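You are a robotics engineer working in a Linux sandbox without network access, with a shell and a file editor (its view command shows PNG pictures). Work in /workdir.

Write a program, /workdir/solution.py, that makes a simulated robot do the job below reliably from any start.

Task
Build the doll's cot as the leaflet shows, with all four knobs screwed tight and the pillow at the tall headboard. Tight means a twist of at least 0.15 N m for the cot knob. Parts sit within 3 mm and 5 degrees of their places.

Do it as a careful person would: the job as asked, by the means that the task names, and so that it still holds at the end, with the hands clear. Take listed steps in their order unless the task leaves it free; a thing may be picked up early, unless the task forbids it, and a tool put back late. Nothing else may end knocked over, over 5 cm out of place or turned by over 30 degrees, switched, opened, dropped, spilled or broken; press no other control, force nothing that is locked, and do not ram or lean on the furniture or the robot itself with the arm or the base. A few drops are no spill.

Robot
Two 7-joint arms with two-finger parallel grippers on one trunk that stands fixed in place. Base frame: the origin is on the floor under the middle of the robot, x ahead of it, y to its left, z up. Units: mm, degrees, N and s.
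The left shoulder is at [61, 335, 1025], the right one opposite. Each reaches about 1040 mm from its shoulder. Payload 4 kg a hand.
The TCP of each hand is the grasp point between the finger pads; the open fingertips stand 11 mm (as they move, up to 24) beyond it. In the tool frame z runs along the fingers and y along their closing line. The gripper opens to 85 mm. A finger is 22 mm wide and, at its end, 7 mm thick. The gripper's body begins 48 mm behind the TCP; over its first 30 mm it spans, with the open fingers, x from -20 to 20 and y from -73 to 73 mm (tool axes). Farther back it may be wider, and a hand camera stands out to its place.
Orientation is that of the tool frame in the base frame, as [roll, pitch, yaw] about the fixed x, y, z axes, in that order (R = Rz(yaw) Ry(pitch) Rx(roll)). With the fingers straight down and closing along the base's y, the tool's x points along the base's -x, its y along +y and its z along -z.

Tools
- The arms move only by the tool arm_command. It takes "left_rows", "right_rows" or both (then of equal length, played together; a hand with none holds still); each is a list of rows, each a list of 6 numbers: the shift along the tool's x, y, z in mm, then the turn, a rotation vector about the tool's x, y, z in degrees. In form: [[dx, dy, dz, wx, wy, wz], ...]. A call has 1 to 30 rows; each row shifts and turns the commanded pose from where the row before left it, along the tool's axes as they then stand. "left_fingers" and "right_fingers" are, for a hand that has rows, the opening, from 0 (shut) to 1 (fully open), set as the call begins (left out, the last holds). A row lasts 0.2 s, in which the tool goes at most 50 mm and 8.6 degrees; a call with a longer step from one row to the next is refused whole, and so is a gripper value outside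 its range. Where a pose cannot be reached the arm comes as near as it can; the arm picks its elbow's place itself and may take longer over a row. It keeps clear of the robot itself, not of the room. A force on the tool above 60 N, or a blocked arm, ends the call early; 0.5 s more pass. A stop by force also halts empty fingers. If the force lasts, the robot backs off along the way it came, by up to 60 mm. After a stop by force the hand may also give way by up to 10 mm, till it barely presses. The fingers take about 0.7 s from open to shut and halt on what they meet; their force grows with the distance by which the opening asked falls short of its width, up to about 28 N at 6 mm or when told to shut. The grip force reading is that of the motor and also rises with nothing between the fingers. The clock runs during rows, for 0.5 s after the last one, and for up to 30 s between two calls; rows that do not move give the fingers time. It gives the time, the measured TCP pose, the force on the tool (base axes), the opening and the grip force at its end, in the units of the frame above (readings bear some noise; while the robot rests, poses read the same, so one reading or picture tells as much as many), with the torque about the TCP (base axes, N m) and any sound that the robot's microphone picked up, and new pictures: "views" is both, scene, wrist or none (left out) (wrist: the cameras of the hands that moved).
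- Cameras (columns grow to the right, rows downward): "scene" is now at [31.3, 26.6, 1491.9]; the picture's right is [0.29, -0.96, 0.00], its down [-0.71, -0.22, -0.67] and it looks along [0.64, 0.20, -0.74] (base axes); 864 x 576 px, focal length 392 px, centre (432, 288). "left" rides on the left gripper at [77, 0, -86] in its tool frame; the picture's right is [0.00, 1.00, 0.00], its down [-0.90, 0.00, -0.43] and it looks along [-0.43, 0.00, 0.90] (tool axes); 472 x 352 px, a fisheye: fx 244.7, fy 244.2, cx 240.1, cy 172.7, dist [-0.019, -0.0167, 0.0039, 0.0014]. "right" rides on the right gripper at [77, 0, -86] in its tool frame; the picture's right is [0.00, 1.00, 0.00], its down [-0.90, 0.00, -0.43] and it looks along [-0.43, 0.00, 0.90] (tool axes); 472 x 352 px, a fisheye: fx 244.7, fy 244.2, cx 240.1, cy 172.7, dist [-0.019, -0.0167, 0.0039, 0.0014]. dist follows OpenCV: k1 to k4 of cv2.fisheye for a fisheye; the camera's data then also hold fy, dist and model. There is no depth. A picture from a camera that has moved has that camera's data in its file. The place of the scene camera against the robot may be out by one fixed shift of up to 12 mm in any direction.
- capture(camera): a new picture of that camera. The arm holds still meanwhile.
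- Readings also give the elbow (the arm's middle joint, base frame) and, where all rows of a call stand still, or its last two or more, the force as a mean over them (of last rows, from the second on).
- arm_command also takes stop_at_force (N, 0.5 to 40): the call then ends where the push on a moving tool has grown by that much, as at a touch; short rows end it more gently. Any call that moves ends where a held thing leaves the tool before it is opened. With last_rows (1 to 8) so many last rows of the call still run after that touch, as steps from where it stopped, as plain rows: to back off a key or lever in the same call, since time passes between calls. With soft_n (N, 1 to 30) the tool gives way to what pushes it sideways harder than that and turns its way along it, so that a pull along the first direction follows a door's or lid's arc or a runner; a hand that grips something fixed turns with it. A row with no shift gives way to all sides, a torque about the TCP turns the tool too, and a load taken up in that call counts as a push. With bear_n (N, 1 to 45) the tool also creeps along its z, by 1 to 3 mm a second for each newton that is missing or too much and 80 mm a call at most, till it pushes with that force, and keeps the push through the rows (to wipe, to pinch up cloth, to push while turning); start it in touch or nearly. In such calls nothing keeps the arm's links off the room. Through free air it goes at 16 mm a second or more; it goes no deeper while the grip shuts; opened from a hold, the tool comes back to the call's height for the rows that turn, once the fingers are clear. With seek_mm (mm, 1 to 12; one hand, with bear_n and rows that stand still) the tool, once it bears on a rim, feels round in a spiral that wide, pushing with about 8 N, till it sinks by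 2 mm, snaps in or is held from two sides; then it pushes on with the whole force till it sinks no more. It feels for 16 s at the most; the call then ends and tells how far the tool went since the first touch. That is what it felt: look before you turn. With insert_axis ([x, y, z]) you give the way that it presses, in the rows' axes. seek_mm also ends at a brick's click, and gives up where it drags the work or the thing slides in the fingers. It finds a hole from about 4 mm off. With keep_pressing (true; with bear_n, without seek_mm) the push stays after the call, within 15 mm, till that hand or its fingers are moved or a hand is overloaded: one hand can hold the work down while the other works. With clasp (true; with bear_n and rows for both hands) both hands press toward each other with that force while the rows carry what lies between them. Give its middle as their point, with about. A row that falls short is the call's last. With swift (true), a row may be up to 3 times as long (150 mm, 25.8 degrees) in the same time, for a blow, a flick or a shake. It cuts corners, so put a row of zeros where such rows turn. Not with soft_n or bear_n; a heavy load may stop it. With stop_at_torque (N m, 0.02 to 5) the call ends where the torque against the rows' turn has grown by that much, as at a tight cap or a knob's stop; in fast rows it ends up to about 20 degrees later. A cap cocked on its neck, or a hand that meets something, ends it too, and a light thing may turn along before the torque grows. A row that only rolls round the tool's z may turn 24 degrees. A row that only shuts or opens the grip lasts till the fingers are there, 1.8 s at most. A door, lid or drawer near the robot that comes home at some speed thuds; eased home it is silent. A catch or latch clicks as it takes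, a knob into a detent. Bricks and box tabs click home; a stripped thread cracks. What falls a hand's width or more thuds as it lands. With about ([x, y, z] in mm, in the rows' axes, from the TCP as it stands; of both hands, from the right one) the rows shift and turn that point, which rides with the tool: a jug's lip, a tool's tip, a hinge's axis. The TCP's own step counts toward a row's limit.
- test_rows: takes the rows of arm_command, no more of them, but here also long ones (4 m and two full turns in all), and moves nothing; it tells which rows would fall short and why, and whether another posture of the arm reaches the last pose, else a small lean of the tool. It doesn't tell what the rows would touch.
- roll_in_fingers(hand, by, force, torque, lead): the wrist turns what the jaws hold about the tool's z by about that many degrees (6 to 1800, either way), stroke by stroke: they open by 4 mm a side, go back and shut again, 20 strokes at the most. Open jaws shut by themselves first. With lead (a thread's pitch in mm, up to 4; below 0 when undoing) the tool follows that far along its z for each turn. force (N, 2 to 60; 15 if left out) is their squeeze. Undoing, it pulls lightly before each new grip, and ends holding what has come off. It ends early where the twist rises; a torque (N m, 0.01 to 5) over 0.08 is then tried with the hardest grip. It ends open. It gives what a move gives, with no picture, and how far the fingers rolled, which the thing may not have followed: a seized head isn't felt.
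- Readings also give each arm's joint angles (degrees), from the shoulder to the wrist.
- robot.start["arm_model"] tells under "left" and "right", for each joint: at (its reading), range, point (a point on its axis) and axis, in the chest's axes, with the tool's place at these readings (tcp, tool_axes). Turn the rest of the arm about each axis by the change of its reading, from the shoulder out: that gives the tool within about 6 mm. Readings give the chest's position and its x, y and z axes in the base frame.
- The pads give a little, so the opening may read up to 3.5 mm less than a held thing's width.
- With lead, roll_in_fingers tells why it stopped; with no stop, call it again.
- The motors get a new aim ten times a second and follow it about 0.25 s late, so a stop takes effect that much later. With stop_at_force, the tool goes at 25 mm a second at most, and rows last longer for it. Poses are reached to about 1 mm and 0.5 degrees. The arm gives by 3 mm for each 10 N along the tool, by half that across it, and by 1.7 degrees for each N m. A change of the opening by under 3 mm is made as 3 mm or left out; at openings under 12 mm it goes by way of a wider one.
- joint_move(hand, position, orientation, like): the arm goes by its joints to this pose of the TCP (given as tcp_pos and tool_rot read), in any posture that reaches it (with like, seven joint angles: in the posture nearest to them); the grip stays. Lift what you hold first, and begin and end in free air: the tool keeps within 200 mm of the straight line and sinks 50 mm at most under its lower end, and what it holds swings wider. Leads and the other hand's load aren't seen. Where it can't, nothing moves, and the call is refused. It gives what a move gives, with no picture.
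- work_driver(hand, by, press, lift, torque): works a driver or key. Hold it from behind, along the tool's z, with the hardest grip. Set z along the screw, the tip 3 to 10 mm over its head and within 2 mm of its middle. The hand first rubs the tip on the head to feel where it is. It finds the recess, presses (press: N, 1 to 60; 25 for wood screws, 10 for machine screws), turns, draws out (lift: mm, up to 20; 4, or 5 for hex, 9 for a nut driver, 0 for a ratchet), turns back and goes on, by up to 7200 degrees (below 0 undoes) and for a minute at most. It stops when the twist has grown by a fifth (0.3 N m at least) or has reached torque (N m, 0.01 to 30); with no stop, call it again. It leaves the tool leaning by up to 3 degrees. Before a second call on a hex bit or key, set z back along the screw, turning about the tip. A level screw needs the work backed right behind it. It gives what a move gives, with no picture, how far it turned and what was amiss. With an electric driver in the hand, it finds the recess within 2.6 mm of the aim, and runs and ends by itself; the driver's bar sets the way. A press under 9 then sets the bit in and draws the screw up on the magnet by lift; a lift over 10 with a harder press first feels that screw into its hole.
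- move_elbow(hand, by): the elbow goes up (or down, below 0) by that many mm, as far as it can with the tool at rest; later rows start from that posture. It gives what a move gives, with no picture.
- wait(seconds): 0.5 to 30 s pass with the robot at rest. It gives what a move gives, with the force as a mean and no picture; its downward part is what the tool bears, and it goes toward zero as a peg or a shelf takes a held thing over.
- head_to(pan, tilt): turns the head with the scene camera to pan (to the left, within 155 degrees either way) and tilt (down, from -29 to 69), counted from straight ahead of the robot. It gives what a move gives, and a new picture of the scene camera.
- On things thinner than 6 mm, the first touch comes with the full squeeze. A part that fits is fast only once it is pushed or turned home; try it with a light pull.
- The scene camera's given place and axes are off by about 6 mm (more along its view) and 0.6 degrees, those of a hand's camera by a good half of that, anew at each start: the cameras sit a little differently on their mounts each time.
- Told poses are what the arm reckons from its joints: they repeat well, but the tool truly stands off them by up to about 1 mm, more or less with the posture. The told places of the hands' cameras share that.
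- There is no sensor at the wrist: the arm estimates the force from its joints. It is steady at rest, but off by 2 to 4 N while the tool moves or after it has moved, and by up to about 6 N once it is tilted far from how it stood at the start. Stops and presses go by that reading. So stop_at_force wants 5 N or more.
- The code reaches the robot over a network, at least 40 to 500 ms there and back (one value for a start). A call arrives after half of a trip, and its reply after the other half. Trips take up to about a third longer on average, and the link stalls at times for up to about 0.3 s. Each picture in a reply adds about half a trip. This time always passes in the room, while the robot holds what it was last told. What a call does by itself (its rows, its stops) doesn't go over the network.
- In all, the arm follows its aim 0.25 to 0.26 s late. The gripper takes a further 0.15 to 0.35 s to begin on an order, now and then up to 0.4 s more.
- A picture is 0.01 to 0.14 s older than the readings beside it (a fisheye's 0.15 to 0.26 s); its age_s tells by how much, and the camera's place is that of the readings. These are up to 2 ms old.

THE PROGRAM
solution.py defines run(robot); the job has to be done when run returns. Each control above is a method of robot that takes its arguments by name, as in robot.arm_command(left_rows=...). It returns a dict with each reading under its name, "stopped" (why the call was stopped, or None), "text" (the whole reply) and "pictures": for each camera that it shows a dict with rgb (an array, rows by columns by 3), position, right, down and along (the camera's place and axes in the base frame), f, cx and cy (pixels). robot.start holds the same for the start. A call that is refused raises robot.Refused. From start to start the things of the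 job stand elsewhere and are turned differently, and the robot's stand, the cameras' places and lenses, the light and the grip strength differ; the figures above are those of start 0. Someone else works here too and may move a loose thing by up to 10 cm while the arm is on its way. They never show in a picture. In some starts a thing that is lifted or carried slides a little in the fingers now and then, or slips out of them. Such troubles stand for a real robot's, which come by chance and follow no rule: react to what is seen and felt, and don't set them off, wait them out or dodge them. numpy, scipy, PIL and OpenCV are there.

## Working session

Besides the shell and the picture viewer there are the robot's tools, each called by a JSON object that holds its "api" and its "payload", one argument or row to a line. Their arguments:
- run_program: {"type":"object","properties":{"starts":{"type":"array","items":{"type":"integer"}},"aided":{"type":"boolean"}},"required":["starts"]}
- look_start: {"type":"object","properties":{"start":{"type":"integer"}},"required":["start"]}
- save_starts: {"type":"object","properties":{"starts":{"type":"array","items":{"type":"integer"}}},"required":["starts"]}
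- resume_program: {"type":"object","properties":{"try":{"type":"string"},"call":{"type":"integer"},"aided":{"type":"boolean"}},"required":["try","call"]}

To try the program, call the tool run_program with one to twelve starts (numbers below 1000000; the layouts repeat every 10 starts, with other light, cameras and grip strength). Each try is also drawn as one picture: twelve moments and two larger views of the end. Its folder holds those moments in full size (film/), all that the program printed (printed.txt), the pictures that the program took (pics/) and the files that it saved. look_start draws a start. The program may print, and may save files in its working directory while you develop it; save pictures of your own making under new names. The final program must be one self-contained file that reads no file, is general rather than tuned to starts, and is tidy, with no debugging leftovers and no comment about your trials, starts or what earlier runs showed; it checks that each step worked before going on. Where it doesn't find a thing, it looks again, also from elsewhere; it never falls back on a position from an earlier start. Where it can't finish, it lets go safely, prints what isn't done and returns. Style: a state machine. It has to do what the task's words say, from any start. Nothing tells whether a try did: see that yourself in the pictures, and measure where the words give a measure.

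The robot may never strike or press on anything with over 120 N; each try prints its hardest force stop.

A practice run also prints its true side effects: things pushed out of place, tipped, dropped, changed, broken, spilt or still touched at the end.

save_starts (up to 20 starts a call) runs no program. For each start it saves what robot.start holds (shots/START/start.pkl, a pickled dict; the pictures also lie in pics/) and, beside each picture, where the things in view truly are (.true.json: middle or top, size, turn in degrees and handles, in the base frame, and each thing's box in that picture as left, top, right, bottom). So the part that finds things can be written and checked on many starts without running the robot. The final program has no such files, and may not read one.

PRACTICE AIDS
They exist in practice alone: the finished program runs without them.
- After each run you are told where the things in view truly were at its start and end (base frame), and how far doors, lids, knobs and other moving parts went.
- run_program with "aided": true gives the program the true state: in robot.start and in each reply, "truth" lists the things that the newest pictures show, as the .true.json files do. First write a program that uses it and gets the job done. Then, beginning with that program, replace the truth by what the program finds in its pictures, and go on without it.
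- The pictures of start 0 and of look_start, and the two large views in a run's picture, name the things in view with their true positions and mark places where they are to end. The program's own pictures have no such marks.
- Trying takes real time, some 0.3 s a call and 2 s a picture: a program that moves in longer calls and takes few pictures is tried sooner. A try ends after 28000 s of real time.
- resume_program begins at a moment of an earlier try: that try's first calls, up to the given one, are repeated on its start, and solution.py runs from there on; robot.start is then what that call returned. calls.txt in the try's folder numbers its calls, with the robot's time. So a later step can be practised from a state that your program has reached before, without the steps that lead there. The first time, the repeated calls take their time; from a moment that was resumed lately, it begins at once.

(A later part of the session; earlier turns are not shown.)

View /workdir/runs/052_start88/film.png

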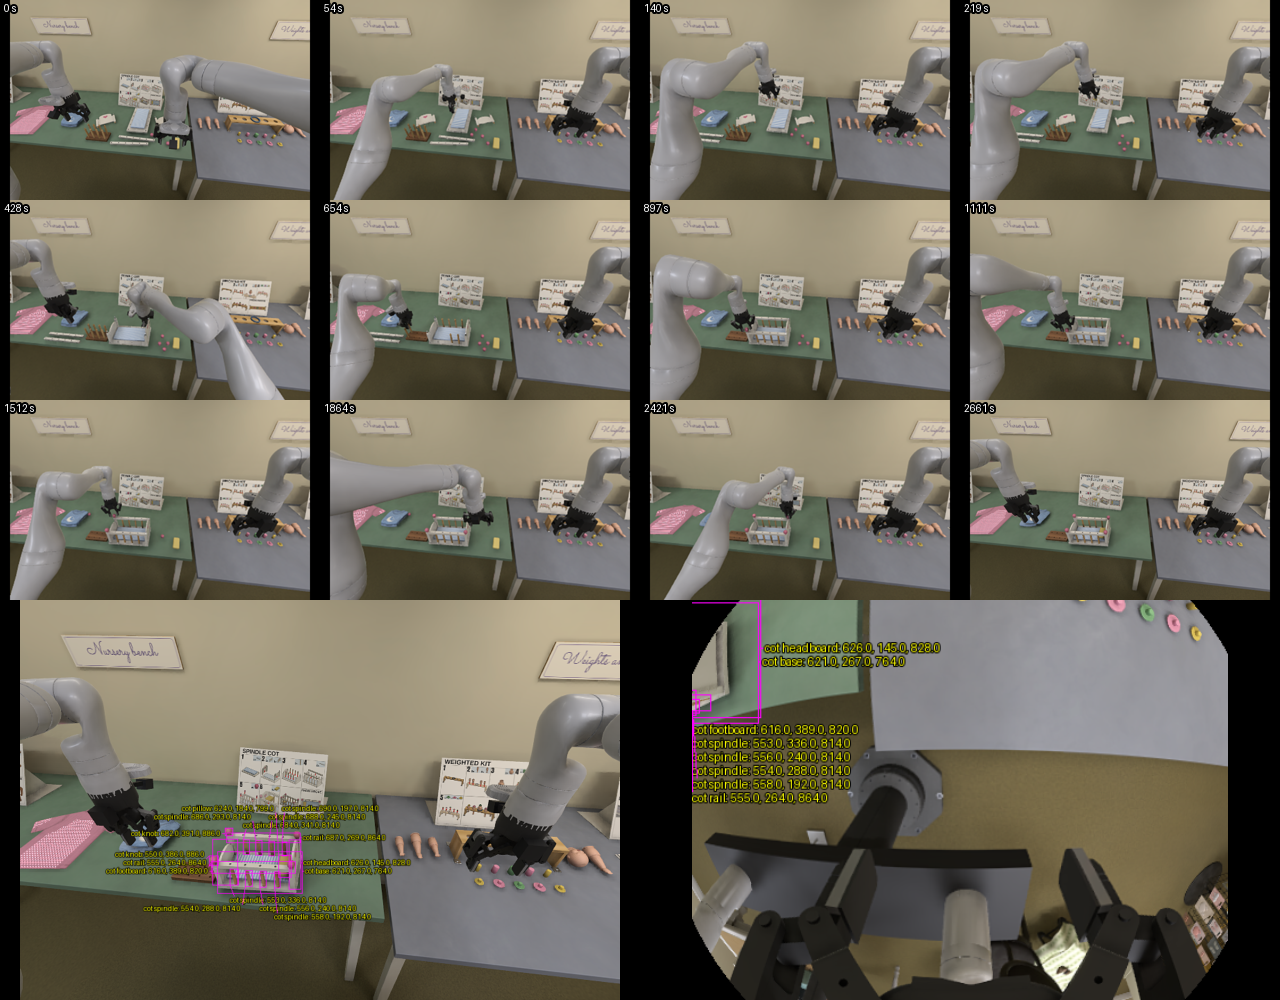

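```bash
cd /workdir && wc -l src/*.py && cat dev/ed.py && cat final.sh build.sh
```

```text
  115 src/00_geometry.py
  175 src/10_parts.py
  230 src/20_vision.py
  189 src/30_arm.py
  300 src/40_job.py
  609 src/50_states.py
 1618 total
def sub(f,a,b):
    f='/workdir/src/'+{'g':'00_geometry','p':'10_parts','v':'20_vision','a':'30_arm','j':'40_job','s':'50_states'}[f]+'.py'
    s=open(f).read(); assert s.count(a)==1,(f,s.count(a),a); open(f,'w').write(s.replace(a,b))
def between(f,a,b,new):
    f='/workdir/src/'+{'g':'00_geometry','p':'10_parts','v':'20_vision','a':'30_arm','j':'40_job','s':'50_states'}[f]+'.py'
    s=open(f).read(); assert s.count(a)==1,(f,s.count(a),a); i=s.index(a); j=s.index(b,i+1) if b else len(s); open(f,'w').write(s[:i]+new+s[j:])
#!/bin/bash
# final.sh: the program as it is handed in
cd /workdir
cat src/*.py | grep -v 'self\.note(' > solution.py
cat >> solution.py <<'END'


def run(robot):
    job = Job(robot)
    job.run()
    print("Not done: " + ", ".join(job.undone()) if job.undone() else "The cot is built.")
END
python -m py_compile solution.py && echo built && cp solution.py final_solution.py
#!/bin/bash
# build.sh [experiment-file]: dev build with logging
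cd /workdir
cat src/*.py dev/tail.py > solution.py
if [ -n "$1" ]; then cat "$1" >> solution.py; else printf 'def dev_run(job):\n    job.run()\n' >> solution.py; fi
python -m py_compile solution.py && echo built
```

```bash
cd /workdir && cat src/20_vision.py
```

```text
# ---------------------------------------------------------------- seeing

# For each colour: weights on red, green and blue (each over the table's) and the least step in hue that is an edge.
TINTS = {"white": ((0.55, -1, 0.45), 0.06), "pink": ((1, -1, 0), 0.2), "yellow": ((1, 0, -1), 0.15),
         "brown": ((1, -1, 0), 0.15), "wood": ((1, 0, -1), 0.15), "dark": ((0, -1, 0), 0.2), "light": ((0, 1, 0), 0.2)}
CELL = 2.0


class View:
    """One picture and the pose of the camera that took it."""

    def __init__(self, picture, pose):
        self.rgb, self.pose = np.asarray(picture["rgb"]), pose
        self.focal = np.array([picture["f"], picture["fy"]], float)
        self.centre = np.array([picture["cx"], picture["cy"]], float)
        self.dist = picture["dist"]

    @property
    def eye(self):
        return at(self.pose)

    def within(self, T):
        """The same picture, with the camera's pose given in the frame T."""
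        other = copy(self)
        other.pose = inv(T) @ self.pose
        return other

    def bulge(self, t):
        return 1 + sum(k * t ** (2 * i + 2) for i, k in enumerate(self.dist))

    def project(self, points):
        q = (np.asarray(points, float) - self.eye) @ self.pose[:3, :3]
        r = norm(q[..., :2]) + 1e-9
        t = np.minimum(np.arctan2(r, q[..., 2]), 1.5)
        return q[..., :2] * (t * self.bulge(t) / r)[..., None] * self.focal + self.centre

    def ray(self, pixels):
        m = (np.asarray(pixels, float) - self.centre) / self.focal
        t = r = norm(m)[..., None] + 1e-9
        for _ in range(8):
            t = r / self.bulge(t)
        return np.concatenate([m * np.sin(t) / r, np.cos(t)], -1) @ self.pose[:3, :3].T

    def sample(self, image, points):
        uv = self.project(points).astype(np.float32)
        grid = uv.reshape(-1, uv.shape[-2], 2)
        return cv2.remap(image.astype(np.float32), grid, None, cv2.INTER_LINEAR).reshape(uv.shape[:-1] + image.shape[2:])

    @cached_property
    def levels(self):
        """Each channel over that of the green table, which takes out the light and the colour cast."""
        soft = cv2.blur(self.rgb.astype(np.float32), (5, 5))
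        red, green, blue = np.moveaxis(soft, 2, 0)
        table = (green > 1.02 * red) & (green > 1.1 * blue) & (green > 70) & (green < 250)
        if table.sum() < 300:
            raise Trouble("the table is not in view")
        return (self.rgb + np.float32(1)) / np.median(soft[table], axis=0)

    @cached_property
    def masks(self):
        red, green, blue = np.moveaxis(np.log(cv2.GaussianBlur(self.levels, (0, 0), 0.8)), 2, 0)
        a, b = red - green, blue - green
        dark = (np.maximum(red, green) < -0.8).astype(np.uint8)
        dark = cv2.morphologyEx(dark, cv2.MORPH_OPEN, np.ones((7, 7), np.uint8))
        return {"clear": cv2.dilate(dark, np.ones((7, 7), np.uint8)) == 0,
                "table": np.hypot(a, b) < 0.09,
                "white": (a + b > 0.15) & (b > 0) & (a < 0.33) & (green > -0.25),
                "blue": (b - a > 0.12) & (b > 0.15) & (green > -0.1),
                "pink": (a > 0.36) & (b > 0.08),
                "yellow": (a - b > 0.22) & (a < 0.32) & (green > -0.05),
                "wood": (a - b > 0.24) & (a > 0.15) & (b < -0.03) & (green > -0.25),
                "brown": (a > 0.2) & (a - b > 0.3) & (green < 0.05)}

    @cached_property
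    def spots(self):
        """The middles of small dark holes in bright faces."""
        grey = self.levels.mean(2)
        face = cv2.morphologyEx(grey, cv2.MORPH_CLOSE, cv2.getStructuringElement(cv2.MORPH_ELLIPSE, (21, 21)))
        depth = 1 - grey / face
        count, labels, boxes, _ = cv2.connectedComponentsWithStats(((depth > 0.33) & (face > 0.85)).astype(np.uint8))
        found = [(-99.0, -99.0)]
        for i in range(1, count):
            x, y, w, h, area = boxes[i]
            if area < 4 or max(w, h) > 19 or area < 0.5 * w * h or min(x, y) < 1:
                continue
            box = np.s_[y - 1:y + h + 1, x - 1:x + w + 1]
            weight = cv2.dilate((labels[box] == i).astype(np.uint8), np.ones((3, 3), np.uint8)) * np.clip(depth[box] - 0.1, 0, 0.35)
            found.append((np.indices(weight.shape)[::-1] * weight).sum((1, 2)) / weight.sum() + [x - 1, y - 1])
        return np.array(found)

    def holes(self, points, reach):
        """For holes expected at these points: which are seen within reach, and at what pixels."""
        gaps = norm(self.project(points)[:, None] - self.spots)
        return gaps.min(1) < reach * self.focal[0] / norm(points - self.eye), self.spots[gaps.argmin(1)]

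    def steps(self, colour, points, ways, outs, reach):
        """How far along outs the colour ends (NaN where it does not), and which points can be seen at all.

        The step in hue, which shading leaves alone, picks the edge; the step in tint places it exactly.
        White fades into the table on upright faces and into the floor; such an edge counts as not seen.
        """
        weights, least = TINTS[colour]
        pixel = np.median(norm(points - self.eye)) / self.focal[0]
        s = np.arange(-np.ceil(2 * reach / pixel) - 5, np.ceil(2 * reach / pixel) + 6) * pixel / 2
        lines = points[:, None] + outs[:, None] * s[:, None]
        clear = self.sample(self.masks["clear"] | (colour == "dark"), lines)[:, 4:-4] > 0.99
        levels = np.mean([self.sample(self.levels, lines + k * ways[:, None]) for k in (-1.5, 0, 1.5)], axis=0)
        tint = levels @ weights
        hue = tint if colour in ("dark", "light") else tint / np.maximum(levels.mean(2), 0.3)
        total = np.cumsum(np.pad([hue, tint], ((0, 0), (0, 0), (1, 0))), axis=2)
        hue, tint = ((total[..., 4:-5] - total[..., :-9]) - (total[..., 9:] - total[..., 5:-4])) / 4
        s, rows = s[4:-4], np.arange(len(points))
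        rough = (hue * clear * (1 - 0.4 * (s / s[-1]) ** 2)).argmax(1)
        best = np.where(np.abs(np.arange(len(s)) - rough[:, None]) < 3, tint, -9)[:, 1:-1].argmax(1) + 1
        before, peak, after = (tint[rows, best + k] for k in (-1, 0, 1))
        bend = np.minimum(before - 2 * peak + after, -1e-6)
        offset = s[best] + np.clip((before - after) / (2 * bend), -1, 1) * pixel / 2
        found = (hue[rows, rough] > least) & clear[rows, best]
        inside, outside, floor = (self.sample(self.masks[name], points + k * pixel * outs) > 0.5
                                  for name, k in (("white", -7), ("white", 3), ("brown", 4)))
        faint = (colour == "white") & (floor | inside & ~outside)
        return np.where(found, offset, np.nan), clear[:, len(s) // 2] & (found | ~faint)

    def plan(self, image, low, high, z):
        """The image as seen from straight above, on the level z: rows run along x, columns along y."""
        x, y = np.meshgrid(np.arange(low[0], high[0], CELL), np.arange(low[1], high[1], CELL), indexing="ij")
        return self.sample(image, np.stack([x, y, 0 * x + z], -1))

    def search(self, part, low, high, z, count=1):
        """The best matches of the part's plan with its middle between low and high, as (score, pose)."""
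        half = int(max(norm(p).max() for p in part.plan) / CELL) + 8
        low, high = np.subtract(low, half * CELL), np.add(high, (half + 1) * CELL)
        plan = self.plan(np.where(self.masks[part.colour], 1.0, -1.0) * self.masks["clear"], low, high, z)
        yaws = np.arange(0, part.period, 3.0 if part is RAIL else 6.0)
        scores = []
        for yaw in yaws:
            inside = drawn(part, yaw, half)
            gap = cv2.distanceTransform(1 - inside, cv2.DIST_L2, 3) * CELL
            ring = (gap > 5) & (gap < 13)
            scores.append(cv2.matchTemplate(plan, np.float32(inside / inside.sum() - ring / ring.sum()) / 2, cv2.TM_CCORR))
        best, which = np.max(scores, axis=0), np.argmax(scores, axis=0)
        found = []
        for _ in range(count):
            i, j = np.unravel_index(best.argmax(), best.shape)
            yaw = yaws[which[i, j]]
            found.append((best[i, j], flat(*(low + CELL * (np.array([i, j]) + half)), z, yaw)))
            taken = cv2.dilate(drawn(part, yaw, half), np.ones((7, 7), np.uint8))
            wide = np.pad(best, half)
            wide[i:i + 2 * half + 1, j:j + 2 * half + 1][taken > 0] = -1
            best = wide[half:-half, half:-half]
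        return found


def knob_axis(views, middle, around):
    """The way that a knob's crown points, from where its collar stands out of the ball and where its dark hole shows."""
    poses = [flat(*middle, yaw) @ turn(x=-tilt) for tilt in (0, *range(70, 180, 8)) for yaw in range(0, 360, 6 if tilt else 360)]
    axes, scores = np.array(poses)[:, :3, 2], np.zeros(len(poses))
    others = [solid for solid in around if solid.colour == "pink"]
    for view in views:
        facing = aimed(middle, view.eye - middle, (1, 0.3, 0.2))
        ring = np.vstack([circle(radius, 60) for radius in np.arange(BALL + 1, BALL + 7)])
        ring, holes = place(facing, np.c_[ring, np.zeros(len(ring))]), middle - BALL_UP * axes
        shown = [view.sample(view.masks["clear"], p) * (first_hit(around, view.eye, p) > 1) * np.isinf(first_hit(others, view.eye, p))
                 for p in (ring, holes)]
        pink = (2 * view.sample(view.masks["pink"], ring) - 1) * shown[0]
        scores += [pink @ np.isfinite(first_hit([COLLAR.moved(T)], view.eye, ring)) for T in poses]
        red = view.sample(view.levels[..., 0], holes)
        scores += 60 * shown[1] * np.maximum(-axes @ facing[:3, 2], 0) * (0.7 - red / np.percentile(red, 70))
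    return axes[scores.argmax()]


def drawn(part, yaw, half):
    image = np.zeros((2 * half + 1, 2 * half + 1), np.uint8)
    for polygon in part.plan:
        cells = polygon @ turn(z=yaw)[:2, :2].T / CELL + half
        cv2.fillPoly(image, [np.int32(cells[:, ::-1] * 16)], 1, shift=4)
    return image


def edges_seen(view, part, pose, around, reach, cue=None):
    """Rows of a point of the outline in view, its outward normal, how far along that an edge lies (or NaN) and how unsure that is."""
    R, eye = pose[:3, :3], place(inv(pose), view.eye)
    p, way, out = part.outline(eye)
    alike = [solid for solid in around if solid.colour in (part.colour, "blue" if part.colour == "white" else None)]
    shown = np.isinf(first_hit(alike, view.eye, place(pose, p + 3 * out)))
    for side in (-2, 2):
        shown &= first_hit(around, view.eye, place(pose, p + side * out)) > 0.98
    if not shown.any():
        return np.zeros((0, 8))
    p, way, out = p[shown], way[shown], out[shown]
    gap, clear = view.steps(cue or part.colour, place(pose, p), way @ R.T, out @ R.T, reach)
    return np.c_[p, out, gap, 0.3 + 0.4 * norm(p - eye) / view.focal[0]][clear | ~np.isnan(gap)]


def ends_show(view, part, pose, around):
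    """Whether the part ends where the pose has it end. Its sides alone match as well where it has been slid along them."""
    rows = edges_seen(view, part, pose, around, 2)
    gaps = rows[np.abs(rows[:, 3]) > np.abs(rows[:, 4]), 6]
    return (np.abs(gaps) < 2).sum() + 1 > 0.35 * (len(gaps) + 1)


def fit(views, part, pose, free=(0, 1, 5), around=(), reaches=(8, 5, 3, 2, 2), cue=None):
    """Moves the pose, along the free ones of its own six ways, till the part's outline and holes meet the pictures.

    around are other solids, which may hide it. Gives the pose and the share of the outline in view that lies on an edge.
    """
    free, support = list(free), 0.0
    for reach in reaches:
        rows = [edges_seen(view, part, pose, around, reach, cue) for view in views]
        for view in views if len(part.holes) else ():
            seen, spots = view.holes(place(pose, part.holes), reach)
            eye = place(inv(pose), view.eye)
            for hole, ray in zip(part.holes[seen], view.ray(spots[seen]) @ pose[:3, :3]):
                rows.append([[*hole, *a, a @ (eye - hole), 0.25] for a in aimed(hole, ray, (1, 0.3, 0.2))[:3, :2].T])
        rows = np.vstack(rows)
        visible, rows = len(rows), rows[~np.isnan(rows[:, 6])]
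        if len(rows) < 8:
            return pose, 0.0
        p, out, gap, noise = rows[:, :3], rows[:, 3:6], rows[:, 6], rows[:, 7]
        A = np.c_[out, np.radians(np.cross(p, out))][:, free]
        step = np.zeros(6)
        for spread in (reach, reach / 2, 1, 1):
            miss = (gap - A @ step[free]) / noise
            weight = 1 / noise ** 2 / (1 + (miss / max(spread, 1)) ** 2)
            step[free] = np.linalg.solve(A.T * weight @ A + 0.01 * np.eye(len(free)), A.T * weight @ gap)
        pose = pose @ twist(step)
        support = (np.abs(gap - A @ step[free]) < 0.5 + 2 * noise).sum() / max(visible, 12)
    return pose, support
```

```bash
cd /workdir && cat src/00_geometry.py src/10_parts.py src/30_arm.py
```

```text
"""Builds the doll's spindle cot: boards, spindles, rails, knobs and pillow, in the leaflet's order.

Units are mm, degrees, N and N m. Poses are 4 x 4 matrices in the robot's base frame.
"""
from collections import Counter
from contextlib import suppress
from copy import copy
from functools import cached_property
from itertools import chain

import cv2
import numpy as np
from scipy.spatial.transform import Rotation


class Trouble(Exception):
    """A step has not worked; the state machine lets go, looks again and repeats it."""


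# ---------------------------------------------------------------- poses

UP = np.array([0.0, 0.0, 1.0])


def norm(v):
    return np.linalg.norm(v, axis=-1)


def unit(v):
    v = np.asarray(v, float)
    return v / (norm(v)[..., None] + 1e-12)


def sin(a):
    return np.sin(np.radians(a))


def cos(a):
    return np.cos(np.radians(a))


def wrap(a, period=360.0):
    return (a + period / 2) % period - period / 2


def heading(v):
    return np.degrees(np.arctan2(v[1], v[0]))


def angle(a, b):
    return np.degrees(np.arctan2(norm(np.cross(a, b)), np.dot(a, b)))


def frame(p=(0, 0, 0), R=np.eye(3)):
    T = np.eye(4)
    T[:3, :3], T[:3, 3] = R, p
    return T


def shift(x=0.0, y=0.0, z=0.0):
    return frame((x, y, z))


def turn(x=0.0, y=0.0, z=0.0):
    return frame(R=Rotation.from_rotvec([x, y, z], degrees=True).as_matrix())


def twist(v):
    return shift(*v[:3]) @ turn(*v[3:])


def untwist(T):
    return np.r_[T[:3, 3], Rotation.from_matrix(T[:3, :3]).as_rotvec(degrees=True)]


def inv(T):
    return frame(-T[:3, :3].T @ T[:3, 3], T[:3, :3].T)


def at(T):
    return T[:3, 3].copy()


def yaw_of(T):
    return heading(T[:3, 0])


def place(T, points):
    return np.asarray(points, float) @ T[:3, :3].T + T[:3, 3]


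def flat(x, y, z, yaw=0.0):
    return shift(x, y, z) @ turn(z=yaw)


def down(p, yaw=0.0):
    """The tool upright at p, with its camera's side toward yaw."""
    return flat(*p, yaw) @ turn(x=180)


def aimed(p, z, x):
    z = unit(z)
    y = unit(np.cross(z, x))
    return frame(p, np.c_[np.cross(y, z), y, z])


def apart(A, B):
    """How far two poses or points lie apart, seen from above."""
    a, b = (at(T) if np.ndim(T) == 2 else np.asarray(T) for T in (A, B))
    return norm(a[:2] - b[:2])


def like(T, other, period):
    """Of the poses that a symmetric part has at T, the one turned most like the other pose."""
    return T @ turn(z=period * round((yaw_of(other) - yaw_of(T)) / period))


# ---------------------------------------------------------------- the kit's parts

POST_X, ROW_Y = 122.0, 66.0            # the base's corner holes, from its middle
SPINDLE_X = (-72.0, -24.0, 24.0, 72.0)
ALONG_ROW = (-POST_X,) + SPINDLE_X + (POST_X,)
PLATE_TOP = 32.0                       # over the table
MATTRESS_TOP = 16.0                    # this and the next three: over the plate
POST_TOP = 85.0
STUD_TOP = 108.0
RAIL_TOP = 100.0
DOWEL, PIN = 12.0, 9.0                 # the pegs of a board and of a spindle
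BALL, BALL_UP = 12.0, 16.0             # a knob's radius, and its middle over its foot
THREAD, PITCH = 5.7, 1.0               # how far a knob screws down, in all and with each turn
PILLOW_X = -83.0


def along(a, b, pitch):
    a, b = np.asarray(a, float), np.asarray(b, float)
    n = max(1, round(norm(b - a) / pitch))
    return a + (np.arange(n)[:, None] + 0.5) / n * (b - a)


def edge(a, b, face, other, pitch):
    """Rows of a point on the edge, its direction and the normals of the two faces that meet there."""
    return [[*p, *unit(np.subtract(b, a)), *face, *other] for p in along(a, b, pitch)]


def oblong(x, y, cx=0.0, cy=0.0):
    return np.array([[-x, -y], [x, -y], [x, y], [-x, y]]) + [cx, cy]


def circle(radius, corners=8):
    a = np.arange(corners) * 360 / corners
    return radius * np.c_[cos(a), sin(a)]


class Solid:
    """A convex prism over a polygon that runs anticlockwise."""

    def __init__(self, colour, polygon, low, high, pitch=6.0):
        self.colour, self.polygon = colour, polygon
        ends = np.roll(polygon, -1, 0)
        outs = unit(np.cross(np.c_[ends - polygon, np.zeros(len(ends))], UP))
        self.normals = np.r_[outs, [UP, -UP]]
        self.limits = np.r_[(outs[:, :2] * polygon).sum(1), high, -low]
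        rows = []
        for a, b, out, before in zip(polygon, ends, outs, np.roll(outs, 1, 0)):
            rows += edge([*a, low], [*b, low], out, -UP, pitch) + edge([*a, high], [*b, high], out, UP, pitch)
            rows += edge([*a, low], [*a, high], out, before, pitch)
        self.edges = np.reshape(rows, (-1, 4, 3))

    def moved(self, T):
        other = copy(self)
        other.normals, other.edges = self.normals @ T[:3, :3].T, self.edges @ T[:3, :3].T
        other.limits = self.limits + other.normals @ at(T)
        other.edges[:, 0] += at(T)
        return other


def first_hit(solids, eye, points):
    """Where the ray from eye through each point first meets a solid: 1 is at the point, inf is nowhere."""
    first = np.full(len(points), np.inf)
    for solid in solids:
        slope = (points - eye) @ solid.normals.T + 1e-9
        t = (solid.limits - solid.normals @ eye) / slope
        enter, leave = np.where(slope < 0, t, -np.inf).max(1), np.where(slope > 0, t, np.inf).min(1)
        first = np.where((enter < leave) & (enter > 0), np.minimum(first, enter), first)
    return first


class Part:
    """A kind of part: its colour, solids and holes, and how high its frame lies when it lies on the table."""

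    def __init__(self, name, colour, solids, height, holes=(), period=180):
        self.name, self.colour, self.solids, self.height, self.period = name, colour, solids, height, period
        self.holes = np.array(holes, float).reshape(-1, 3)
        self.plan = [solid.polygon for solid in solids if solid.colour == colour]

    def placed(self, T):
        return [solid.moved(T) for solid in self.solids]

    def outline(self, eye):
        """Points of the outline as seen from eye, with its direction and its outward normal there."""
        p, way, face, other = np.vstack([s.edges for s in self.solids if s.colour == self.colour]).swapaxes(0, 1)
        sight = unit(eye - p)
        out = unit(np.cross(way, sight))
        out *= np.sign((out * (face + other)).sum(1))[:, None]
        rim = ((face * sight).sum(1) > 0) != ((other * sight).sum(1) > 0)
        p, way, out = p[rim], way[rim], out[rim]
        free = np.isinf(first_hit(self.solids, eye, p + 0.7 * out)) & np.isinf(first_hit(self.solids, eye, p + 3 * out))
        free &= first_hit([s for s in self.solids if s.colour != self.colour], eye, p - 2 * out) > 1
        return p[free], way[free], out[free]


class Ball(Part):
    def outline(self, eye):
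        """All of the ball's rim but its lowest quarter, where the collar shows."""
        F = aimed((0, 0, 0), eye, UP + [1e-3, 0, 0])
        out = place(F, np.c_[circle(1, 48), np.zeros(48)][np.abs(np.arange(48) - 24) > 6])
        return out * BALL / np.sqrt(1 - (BALL / norm(eye)) ** 2), np.cross(F[:3, 2], out) / 2, out


class Cushion(Part):
    def outline(self, eye):
        p, way, out = super().outline(eye)
        straight = (np.abs(p[:, 0]) < 33) | (np.abs(p[:, 1]) < 12)
        return p[straight], way[straight], out[straight]


class Board(Part):
    """Its frame: x across, y up the posts from their feet, z out of the face that is to look inward."""

    def __init__(self, name, end, shoulder, spring, top):
        a = np.arange(0, 181, 12.0)
        crown = np.r_[[[50, shoulder - 1]], np.c_[50 * cos(a), spring + (top - spring) * sin(a)], [[-50, shoulder - 1]]]
        solids = [Solid("white", crown, -4, 4), Solid("white", oblong(58, shoulder / 2 - 6, 0, shoulder / 2 + 6), -4, 4)]
        for x in (-ROW_Y, ROW_Y):
            solids += [Solid("white", oblong(8, POST_TOP / 2, x, POST_TOP / 2), -8, 8, 4.0),
                       Solid("wood", oblong(4, DOWEL / 2, x, -DOWEL / 2), -4, 4),
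                       Solid("steel", oblong(2.5, 12, x, STUD_TOP - 12), -2.5, 2.5)]
        super().__init__(name, "white", solids, 8.0, period=360)
        self.end, self.top = end, top
        self.seat = aimed((end * POST_X, 0, 0), (-end, 0, 0), (0, -end, 0))

    def outline(self, eye):
        """Seen edge on, only the outer edge of the near post's top tells where the board is."""
        if abs(eye[2]) > 20:
            return super().outline(eye)
        z, side = np.r_[-6.2:-4.2:8j, 4.2:6.2:8j], np.sign(eye[0])
        p, way = np.c_[0 * z + side * (ROW_Y + 7.6), 0 * z + POST_TOP - 0.4, z], np.tile(UP, (len(z), 1))
        return p, way / 4, unit(np.cross(eye - p, way)) * side


class Spindle(Part):
    """Its frame lies in the under side of the lower collar, whose near rim is what is seen of it in the hand."""

    def outline(self, eye):
        a = heading(eye) + np.arange(-75, 76, 12.5)
        radial, way = np.c_[cos(a), sin(a), 0 * a], np.c_[-sin(a), cos(a), 0 * a]
        p = 5.8 * radial + 0.3 * UP
        out = unit(np.cross(way, eye - p))
        return p, way / 4, out * np.sign((out * radial).sum(1))[:, None]


class Pads(Part):
    """The two edges of each wide open pad that stand out darkest, in the tool's frame."""

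    def outline(self, eye):
        rows = []
        for y in (-42.55, 42.55):
            rows += edge([-10.6, y, -14], [-10.6, y, 8], [-1, 0, 0], [0, 0, 0], 2.0)
            rows += edge([-8, y, 10.6], [7, y, 10.6], [0, 0, 1], [0, 0, 0], 2.0)
        p, way, face, _ = np.split(np.array(rows), 4, axis=1)
        out = unit(np.cross(way, eye - p))
        return p, way / 2, out * np.sign((out * face).sum(1))[:, None]


# The base's frame lies on its plate, with x toward the footboard.
BASE = Part("base", "white", [Solid("white", oblong(134, 78), -14, 0), Solid("blue", oblong(107, 53), 0, MATTRESS_TOP - 1)],
            PLATE_TOP, [(x, y, 0) for y in (-ROW_Y, ROW_Y) for x in ALONG_ROW])
MATTRESS = Part("mattress", "blue", BASE.solids[1:], PLATE_TOP + MATTRESS_TOP)
RAIL = Part("rail", "white", [Solid("white", oblong(131, 8), -7.5, 7.5)], 7.5, [(x, 0, 7.5) for x in ALONG_ROW])
FOOTBOARD = Board("footboard", 1, 63.0, 63.0, 85.0)
HEADBOARD = Board("headboard", -1, 80.0, 103.0, 125.0)
SPINDLE = Spindle("spindle", "wood", [Solid("wood", circle(6.2), 0, POST_TOP, 12.0),
                                      Solid("wood", circle(3, 4), -PIN, POST_TOP + PIN, 12.0)], 6.0)
FALLEN = Part("fallen spindle", "wood", [Solid("wood", oblong(POST_TOP / 2, 5.5), -3, 3), Solid("wood", oblong(51, 2.5), -1.5, 1.5)], 6.0)
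RACK = Part("rack", "brown", [Solid("brown", oblong(78, 36), -16, 0)], 16.0)
RACK_HOLES = [(x, y, 0) for x in (-60, -20, 20, 60) for y in (-20, 20)]
PILLOW = Cushion("pillow", "yellow", [Solid("yellow", oblong(42, 21), -6, 6, 4.0)], 11.0)
KNOB = Ball("knob", "pink", [Solid("pink", circle(BALL, 12), -BALL, BALL)], BALL_UP, period=1)
COLLAR = Solid("pink", circle(8, 12), -BALL_UP, 0)
PADS = Pads("pads", "dark", [], 0.0)


# ---------------------------------------------------------------- moving

STILL = [[0.0] * 6]
MOUNT = aimed((77, 0, -86), (-0.43, 0, 0.9028), (0, 1, 0))   # the hand's camera, in the tool's frame
SIGHT = np.array([-sin(10), 0.0, cos(10)])   # the middle of what the fingers leave free of its picture
TIP = 23.5                              # shut fingertips, beyond the TCP
UPPER_ARM, FOREARM, HAND = 420.8, 314.4, 309.3
MIRROR = np.diag([1.0, -1.0, 1.0, 1.0])


class Link:
    """The robot, with its newest readings."""

    def __init__(self, robot):
        self.robot, self.readings = robot, robot.start

    def call(self, name, **arguments):
        try:
            reply = getattr(self.robot, name)(**arguments)
        except self.robot.Refused as why:
            raise Trouble(f"{name} was refused: {why}")
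        if "t" in reply:
            self.readings = reply
        return reply


class Arm:
    def __init__(self, link, side):
        self.link, self.side = link, side
        self.sign = 1 if side == "left" else -1
        self.shoulder = np.array([60.0, 330.0 * self.sign, 1025.0])
        self.mount = MOUNT
        self.load = self.held = None   # the part in the fingers, and its pose in the tool's frame
        self.width = 0.0               # the opening that it was gripped with

    def read(self, name):
        return self.link.readings[f"{self.side}_{name}"]

    @property
    def pose(self):
        return frame(self.read("tcp_pos"), Rotation.from_euler("xyz", self.read("tool_rot"), degrees=True).as_matrix())

    @property
    def opening(self):
        return self.read("opening")

    def stretch(self, T):
        return norm(place(T, [0, 0, -HAND]) - self.shoulder)

    def joints(self, T):
        """The joint angles for this pose with the elbow up."""
        wrist = place(T, [0, 0, -HAND]) - self.shoulder
        if self.sign < 0:
            T, wrist = MIRROR @ T @ MIRROR, wrist * [1, -1, 1]
        way, span = unit(wrist), np.clip(norm(wrist), 240, 734)
        near = (UPPER_ARM ** 2 - FOREARM ** 2 + span ** 2) / (2 * span)
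        upper = way * near + unit(UP - way * way[2]) * np.sqrt(UPPER_ARM ** 2 - near ** 2)
        fore = unit(way * span - upper)
        hinge, bend = unit(np.cross(UP, way)), np.cross(fore, T[:3, 2])
        return [-heading(way), angle(UP, upper), 0.0, angle(upper, fore),
                heading([bend @ hinge, bend @ np.cross(fore, hinge)]), angle(fore, T[:3, 2]),
                heading([-bend @ T[:3, 1], -bend @ T[:3, 0]])]

    def reaches(self, T, span=695):
        joints = self.joints(T)
        return self.stretch(T) < span and 12 < joints[5] < 108 and abs(joints[6]) < 165

    def rows(self, rows, fingers=None, **options):
        """Plays the rows; gives why they were stopped, if they were."""
        if fingers is not None:
            options[f"{self.side}_fingers"] = float(np.clip(fingers / 85, 0, 1))
        for i in range(0, len(rows), 30):
            options[f"{self.side}_rows"] = np.array(rows[i:i + 30], float).tolist()
            stopped = self.link.call("arm_command", **options)["stopped"]
            if stopped:
                return stopped

    def path(self, A, B, step=48.0):
        """Rows along the straight line from A to B; the hand rolls the way that its last joint allows."""
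        swing = unit(np.cross(A[:3, 2], B[:3, 2])) * angle(A[:3, 2], B[:3, 2])
        roll = untwist(inv(turn(*swing) @ A) @ B)[5]

        def poses(n):
            return [frame(at(A) + k * (at(B) - at(A)), (turn(*swing * k) @ A @ turn(z=roll * k))[:3, :3])
                    for k in np.linspace(0, 1, n + 1)]

        if abs(roll) > 30:
            last = np.unwrap([self.read("joint angles")[6]] + [self.joints(T)[6] for T in poses(12)], period=360)[-1]
            if abs(last) > 185:
                roll -= 360 * np.sign(last) * self.sign
        line = poses(int(max(norm(at(B) - at(A)) / step, np.hypot(norm(swing), roll) / 8.4)) + 1)
        return [untwist(inv(a) @ b) for a, b in zip(line, line[1:])]

    def move(self, *poses, fingers=None, step=48.0, rest=0):
        """Through free air, by way of these poses."""
        rows, last = [], self.pose
        for T in poses:
            rows += self.path(last, T, step) + STILL
            last = T
        stopped = self.rows(rows[:-1] + STILL * rest, fingers)
        if stopped:
            raise Trouble(f"the {self.side} hand was stopped: {stopped}")
        if norm(at(self.pose) - at(last)) > 20:
            raise Trouble(f"the {self.side} hand did not get there")

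    def settle(self, T, within=0.4):
        """Comes to T as exactly as the joints' friction lets it."""
        for _ in range(5):
            miss = untwist(inv(self.pose) @ T)
            if norm(miss[:3]) < within and norm(miss[3:]) < 0.7 * within:
                break
            self.move(T if norm(miss[:3]) > 2 else self.pose @ twist(0.65 * miss), rest=1)

    def slide(self, way, step=48.0, **options):
        """Shifts the commanded pose by way, given in the base frame."""
        n = int(norm(np.asarray(way, float)) / step) + 1
        return self.rows([np.r_[np.asarray(way) @ self.pose[:3, :3] / n, 0, 0, 0]] * n, **options)

    def feel(self, way, force=8, step=4.0):
        """Goes that way till it touches; tells whether it did."""
        goal = at(self.pose) + way
        if self.slide(way, step, stop_at_force=force):
            return True
        short = (goal - at(self.pose)) @ unit(way)
        if short > 2.5:
            self.slide(-short * unit(way))
        return short > 2.5

    def shake(self, sink):
        """Takes the load round in shrinking circles as it sinks, which leads it onto its pegs or off them."""
        k = np.linspace(0, 1, 31)
        r = np.interp(k, (0, 0.04, 0.3, 0.97, 1), (0, 4.5, 4.5, 1.8, 0))
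        self.rows(np.diff([r * cos(1440 * k), r * sin(1440 * k), sink * np.minimum(1, 4 * k), 0 * k, 0 * k, 0.13 * r * sin(2000 * k)]).T)

    def roll(self, by, fingers=None, push=0.0, step=20.0):
        """Rolls about the fingers' axis, once they have come to their opening."""
        n = int(np.ceil(abs(by) / step))
        stopped = self.rows(STILL * (0 if fingers is None else 4) + [[0, 0, push / n, 0, 0, by / n]] * n, fingers)
        if stopped:
            raise Trouble(f"the {self.side} hand was stopped: {stopped}")

    def grip(self, width):
        self.rows(STILL, width)

    def hold(self, part, held):
        self.load, self.held, self.width = part, held, self.opening

    def let_go(self, width):
        self.load = self.held = None
        self.grip(width)

    def carried(self, T):
        return self.load.placed(T @ self.held) if self.load else []

    def holds(self, width, slack=2.5):
        return abs(self.opening - width) < slack and self.read("grasp_force") > 10

    def swing(self, T):
        """By the joints to T, with the elbow up again."""
        self.link.call("joint_move", hand=self.side, position=at(T).tolist(), like=[float(j) for j in self.joints(T)],
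                       orientation=Rotation.from_matrix(T[:3, :3]).as_euler("xyz", degrees=True).tolist())

    def viewpoint(self, target, distance, yaw=0.0, least=0):
        """The most upright pose in reach from which the camera sees the target from that distance."""
        out = unit((np.asarray(target, float) - self.shoulder) * [1, 1, 0])
        for lean in range(least, 65, 5):
            T = aimed((0, 0, 0), out * sin(lean) - UP * cos(lean), (cos(yaw), sin(yaw), 0))
            T[:3, 3] = target - place(T, at(MOUNT) + distance * SIGHT)
            if self.stretch(T) < 680:
                break
        return T

    def view(self):
        reply = self.link.call("arm_command", views="wrist", **{f"{self.side}_rows": STILL})
        return View(reply["pictures"][self.side], self.pose @ self.mount)


def room(T, opening, points):
    """How far the hand at T stays from these points; below 0, how deep they lie in it."""
    tip = TIP - 13 * (opening / 85) ** 2.5
    boxes = np.array([[-11, 11, opening / 2 + 11, tip - 38, tip], [-20, 20, opening / 2 + 30, tip - 55, tip - 30],
                      [-20, 20, 73, -90, tip - 55], [0, 110, 50, -140, -65]])
    x, y, z = place(inv(T), points).T[:, :, None]
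    blocks = [np.maximum(boxes[:, 0] - x, x - boxes[:, 1]), np.abs(y) - boxes[:, 2], np.maximum(boxes[:, 3] - z, z - boxes[:, 4])]
    wrist = [np.hypot(x, y) - 56, z + 81, -300 - z]
    outside = np.concatenate([blocks, wrist], axis=2)
    return (np.linalg.norm(np.maximum(outside, 0), axis=0) + np.minimum(outside.max(0), 0)).min(initial=99.0)
```

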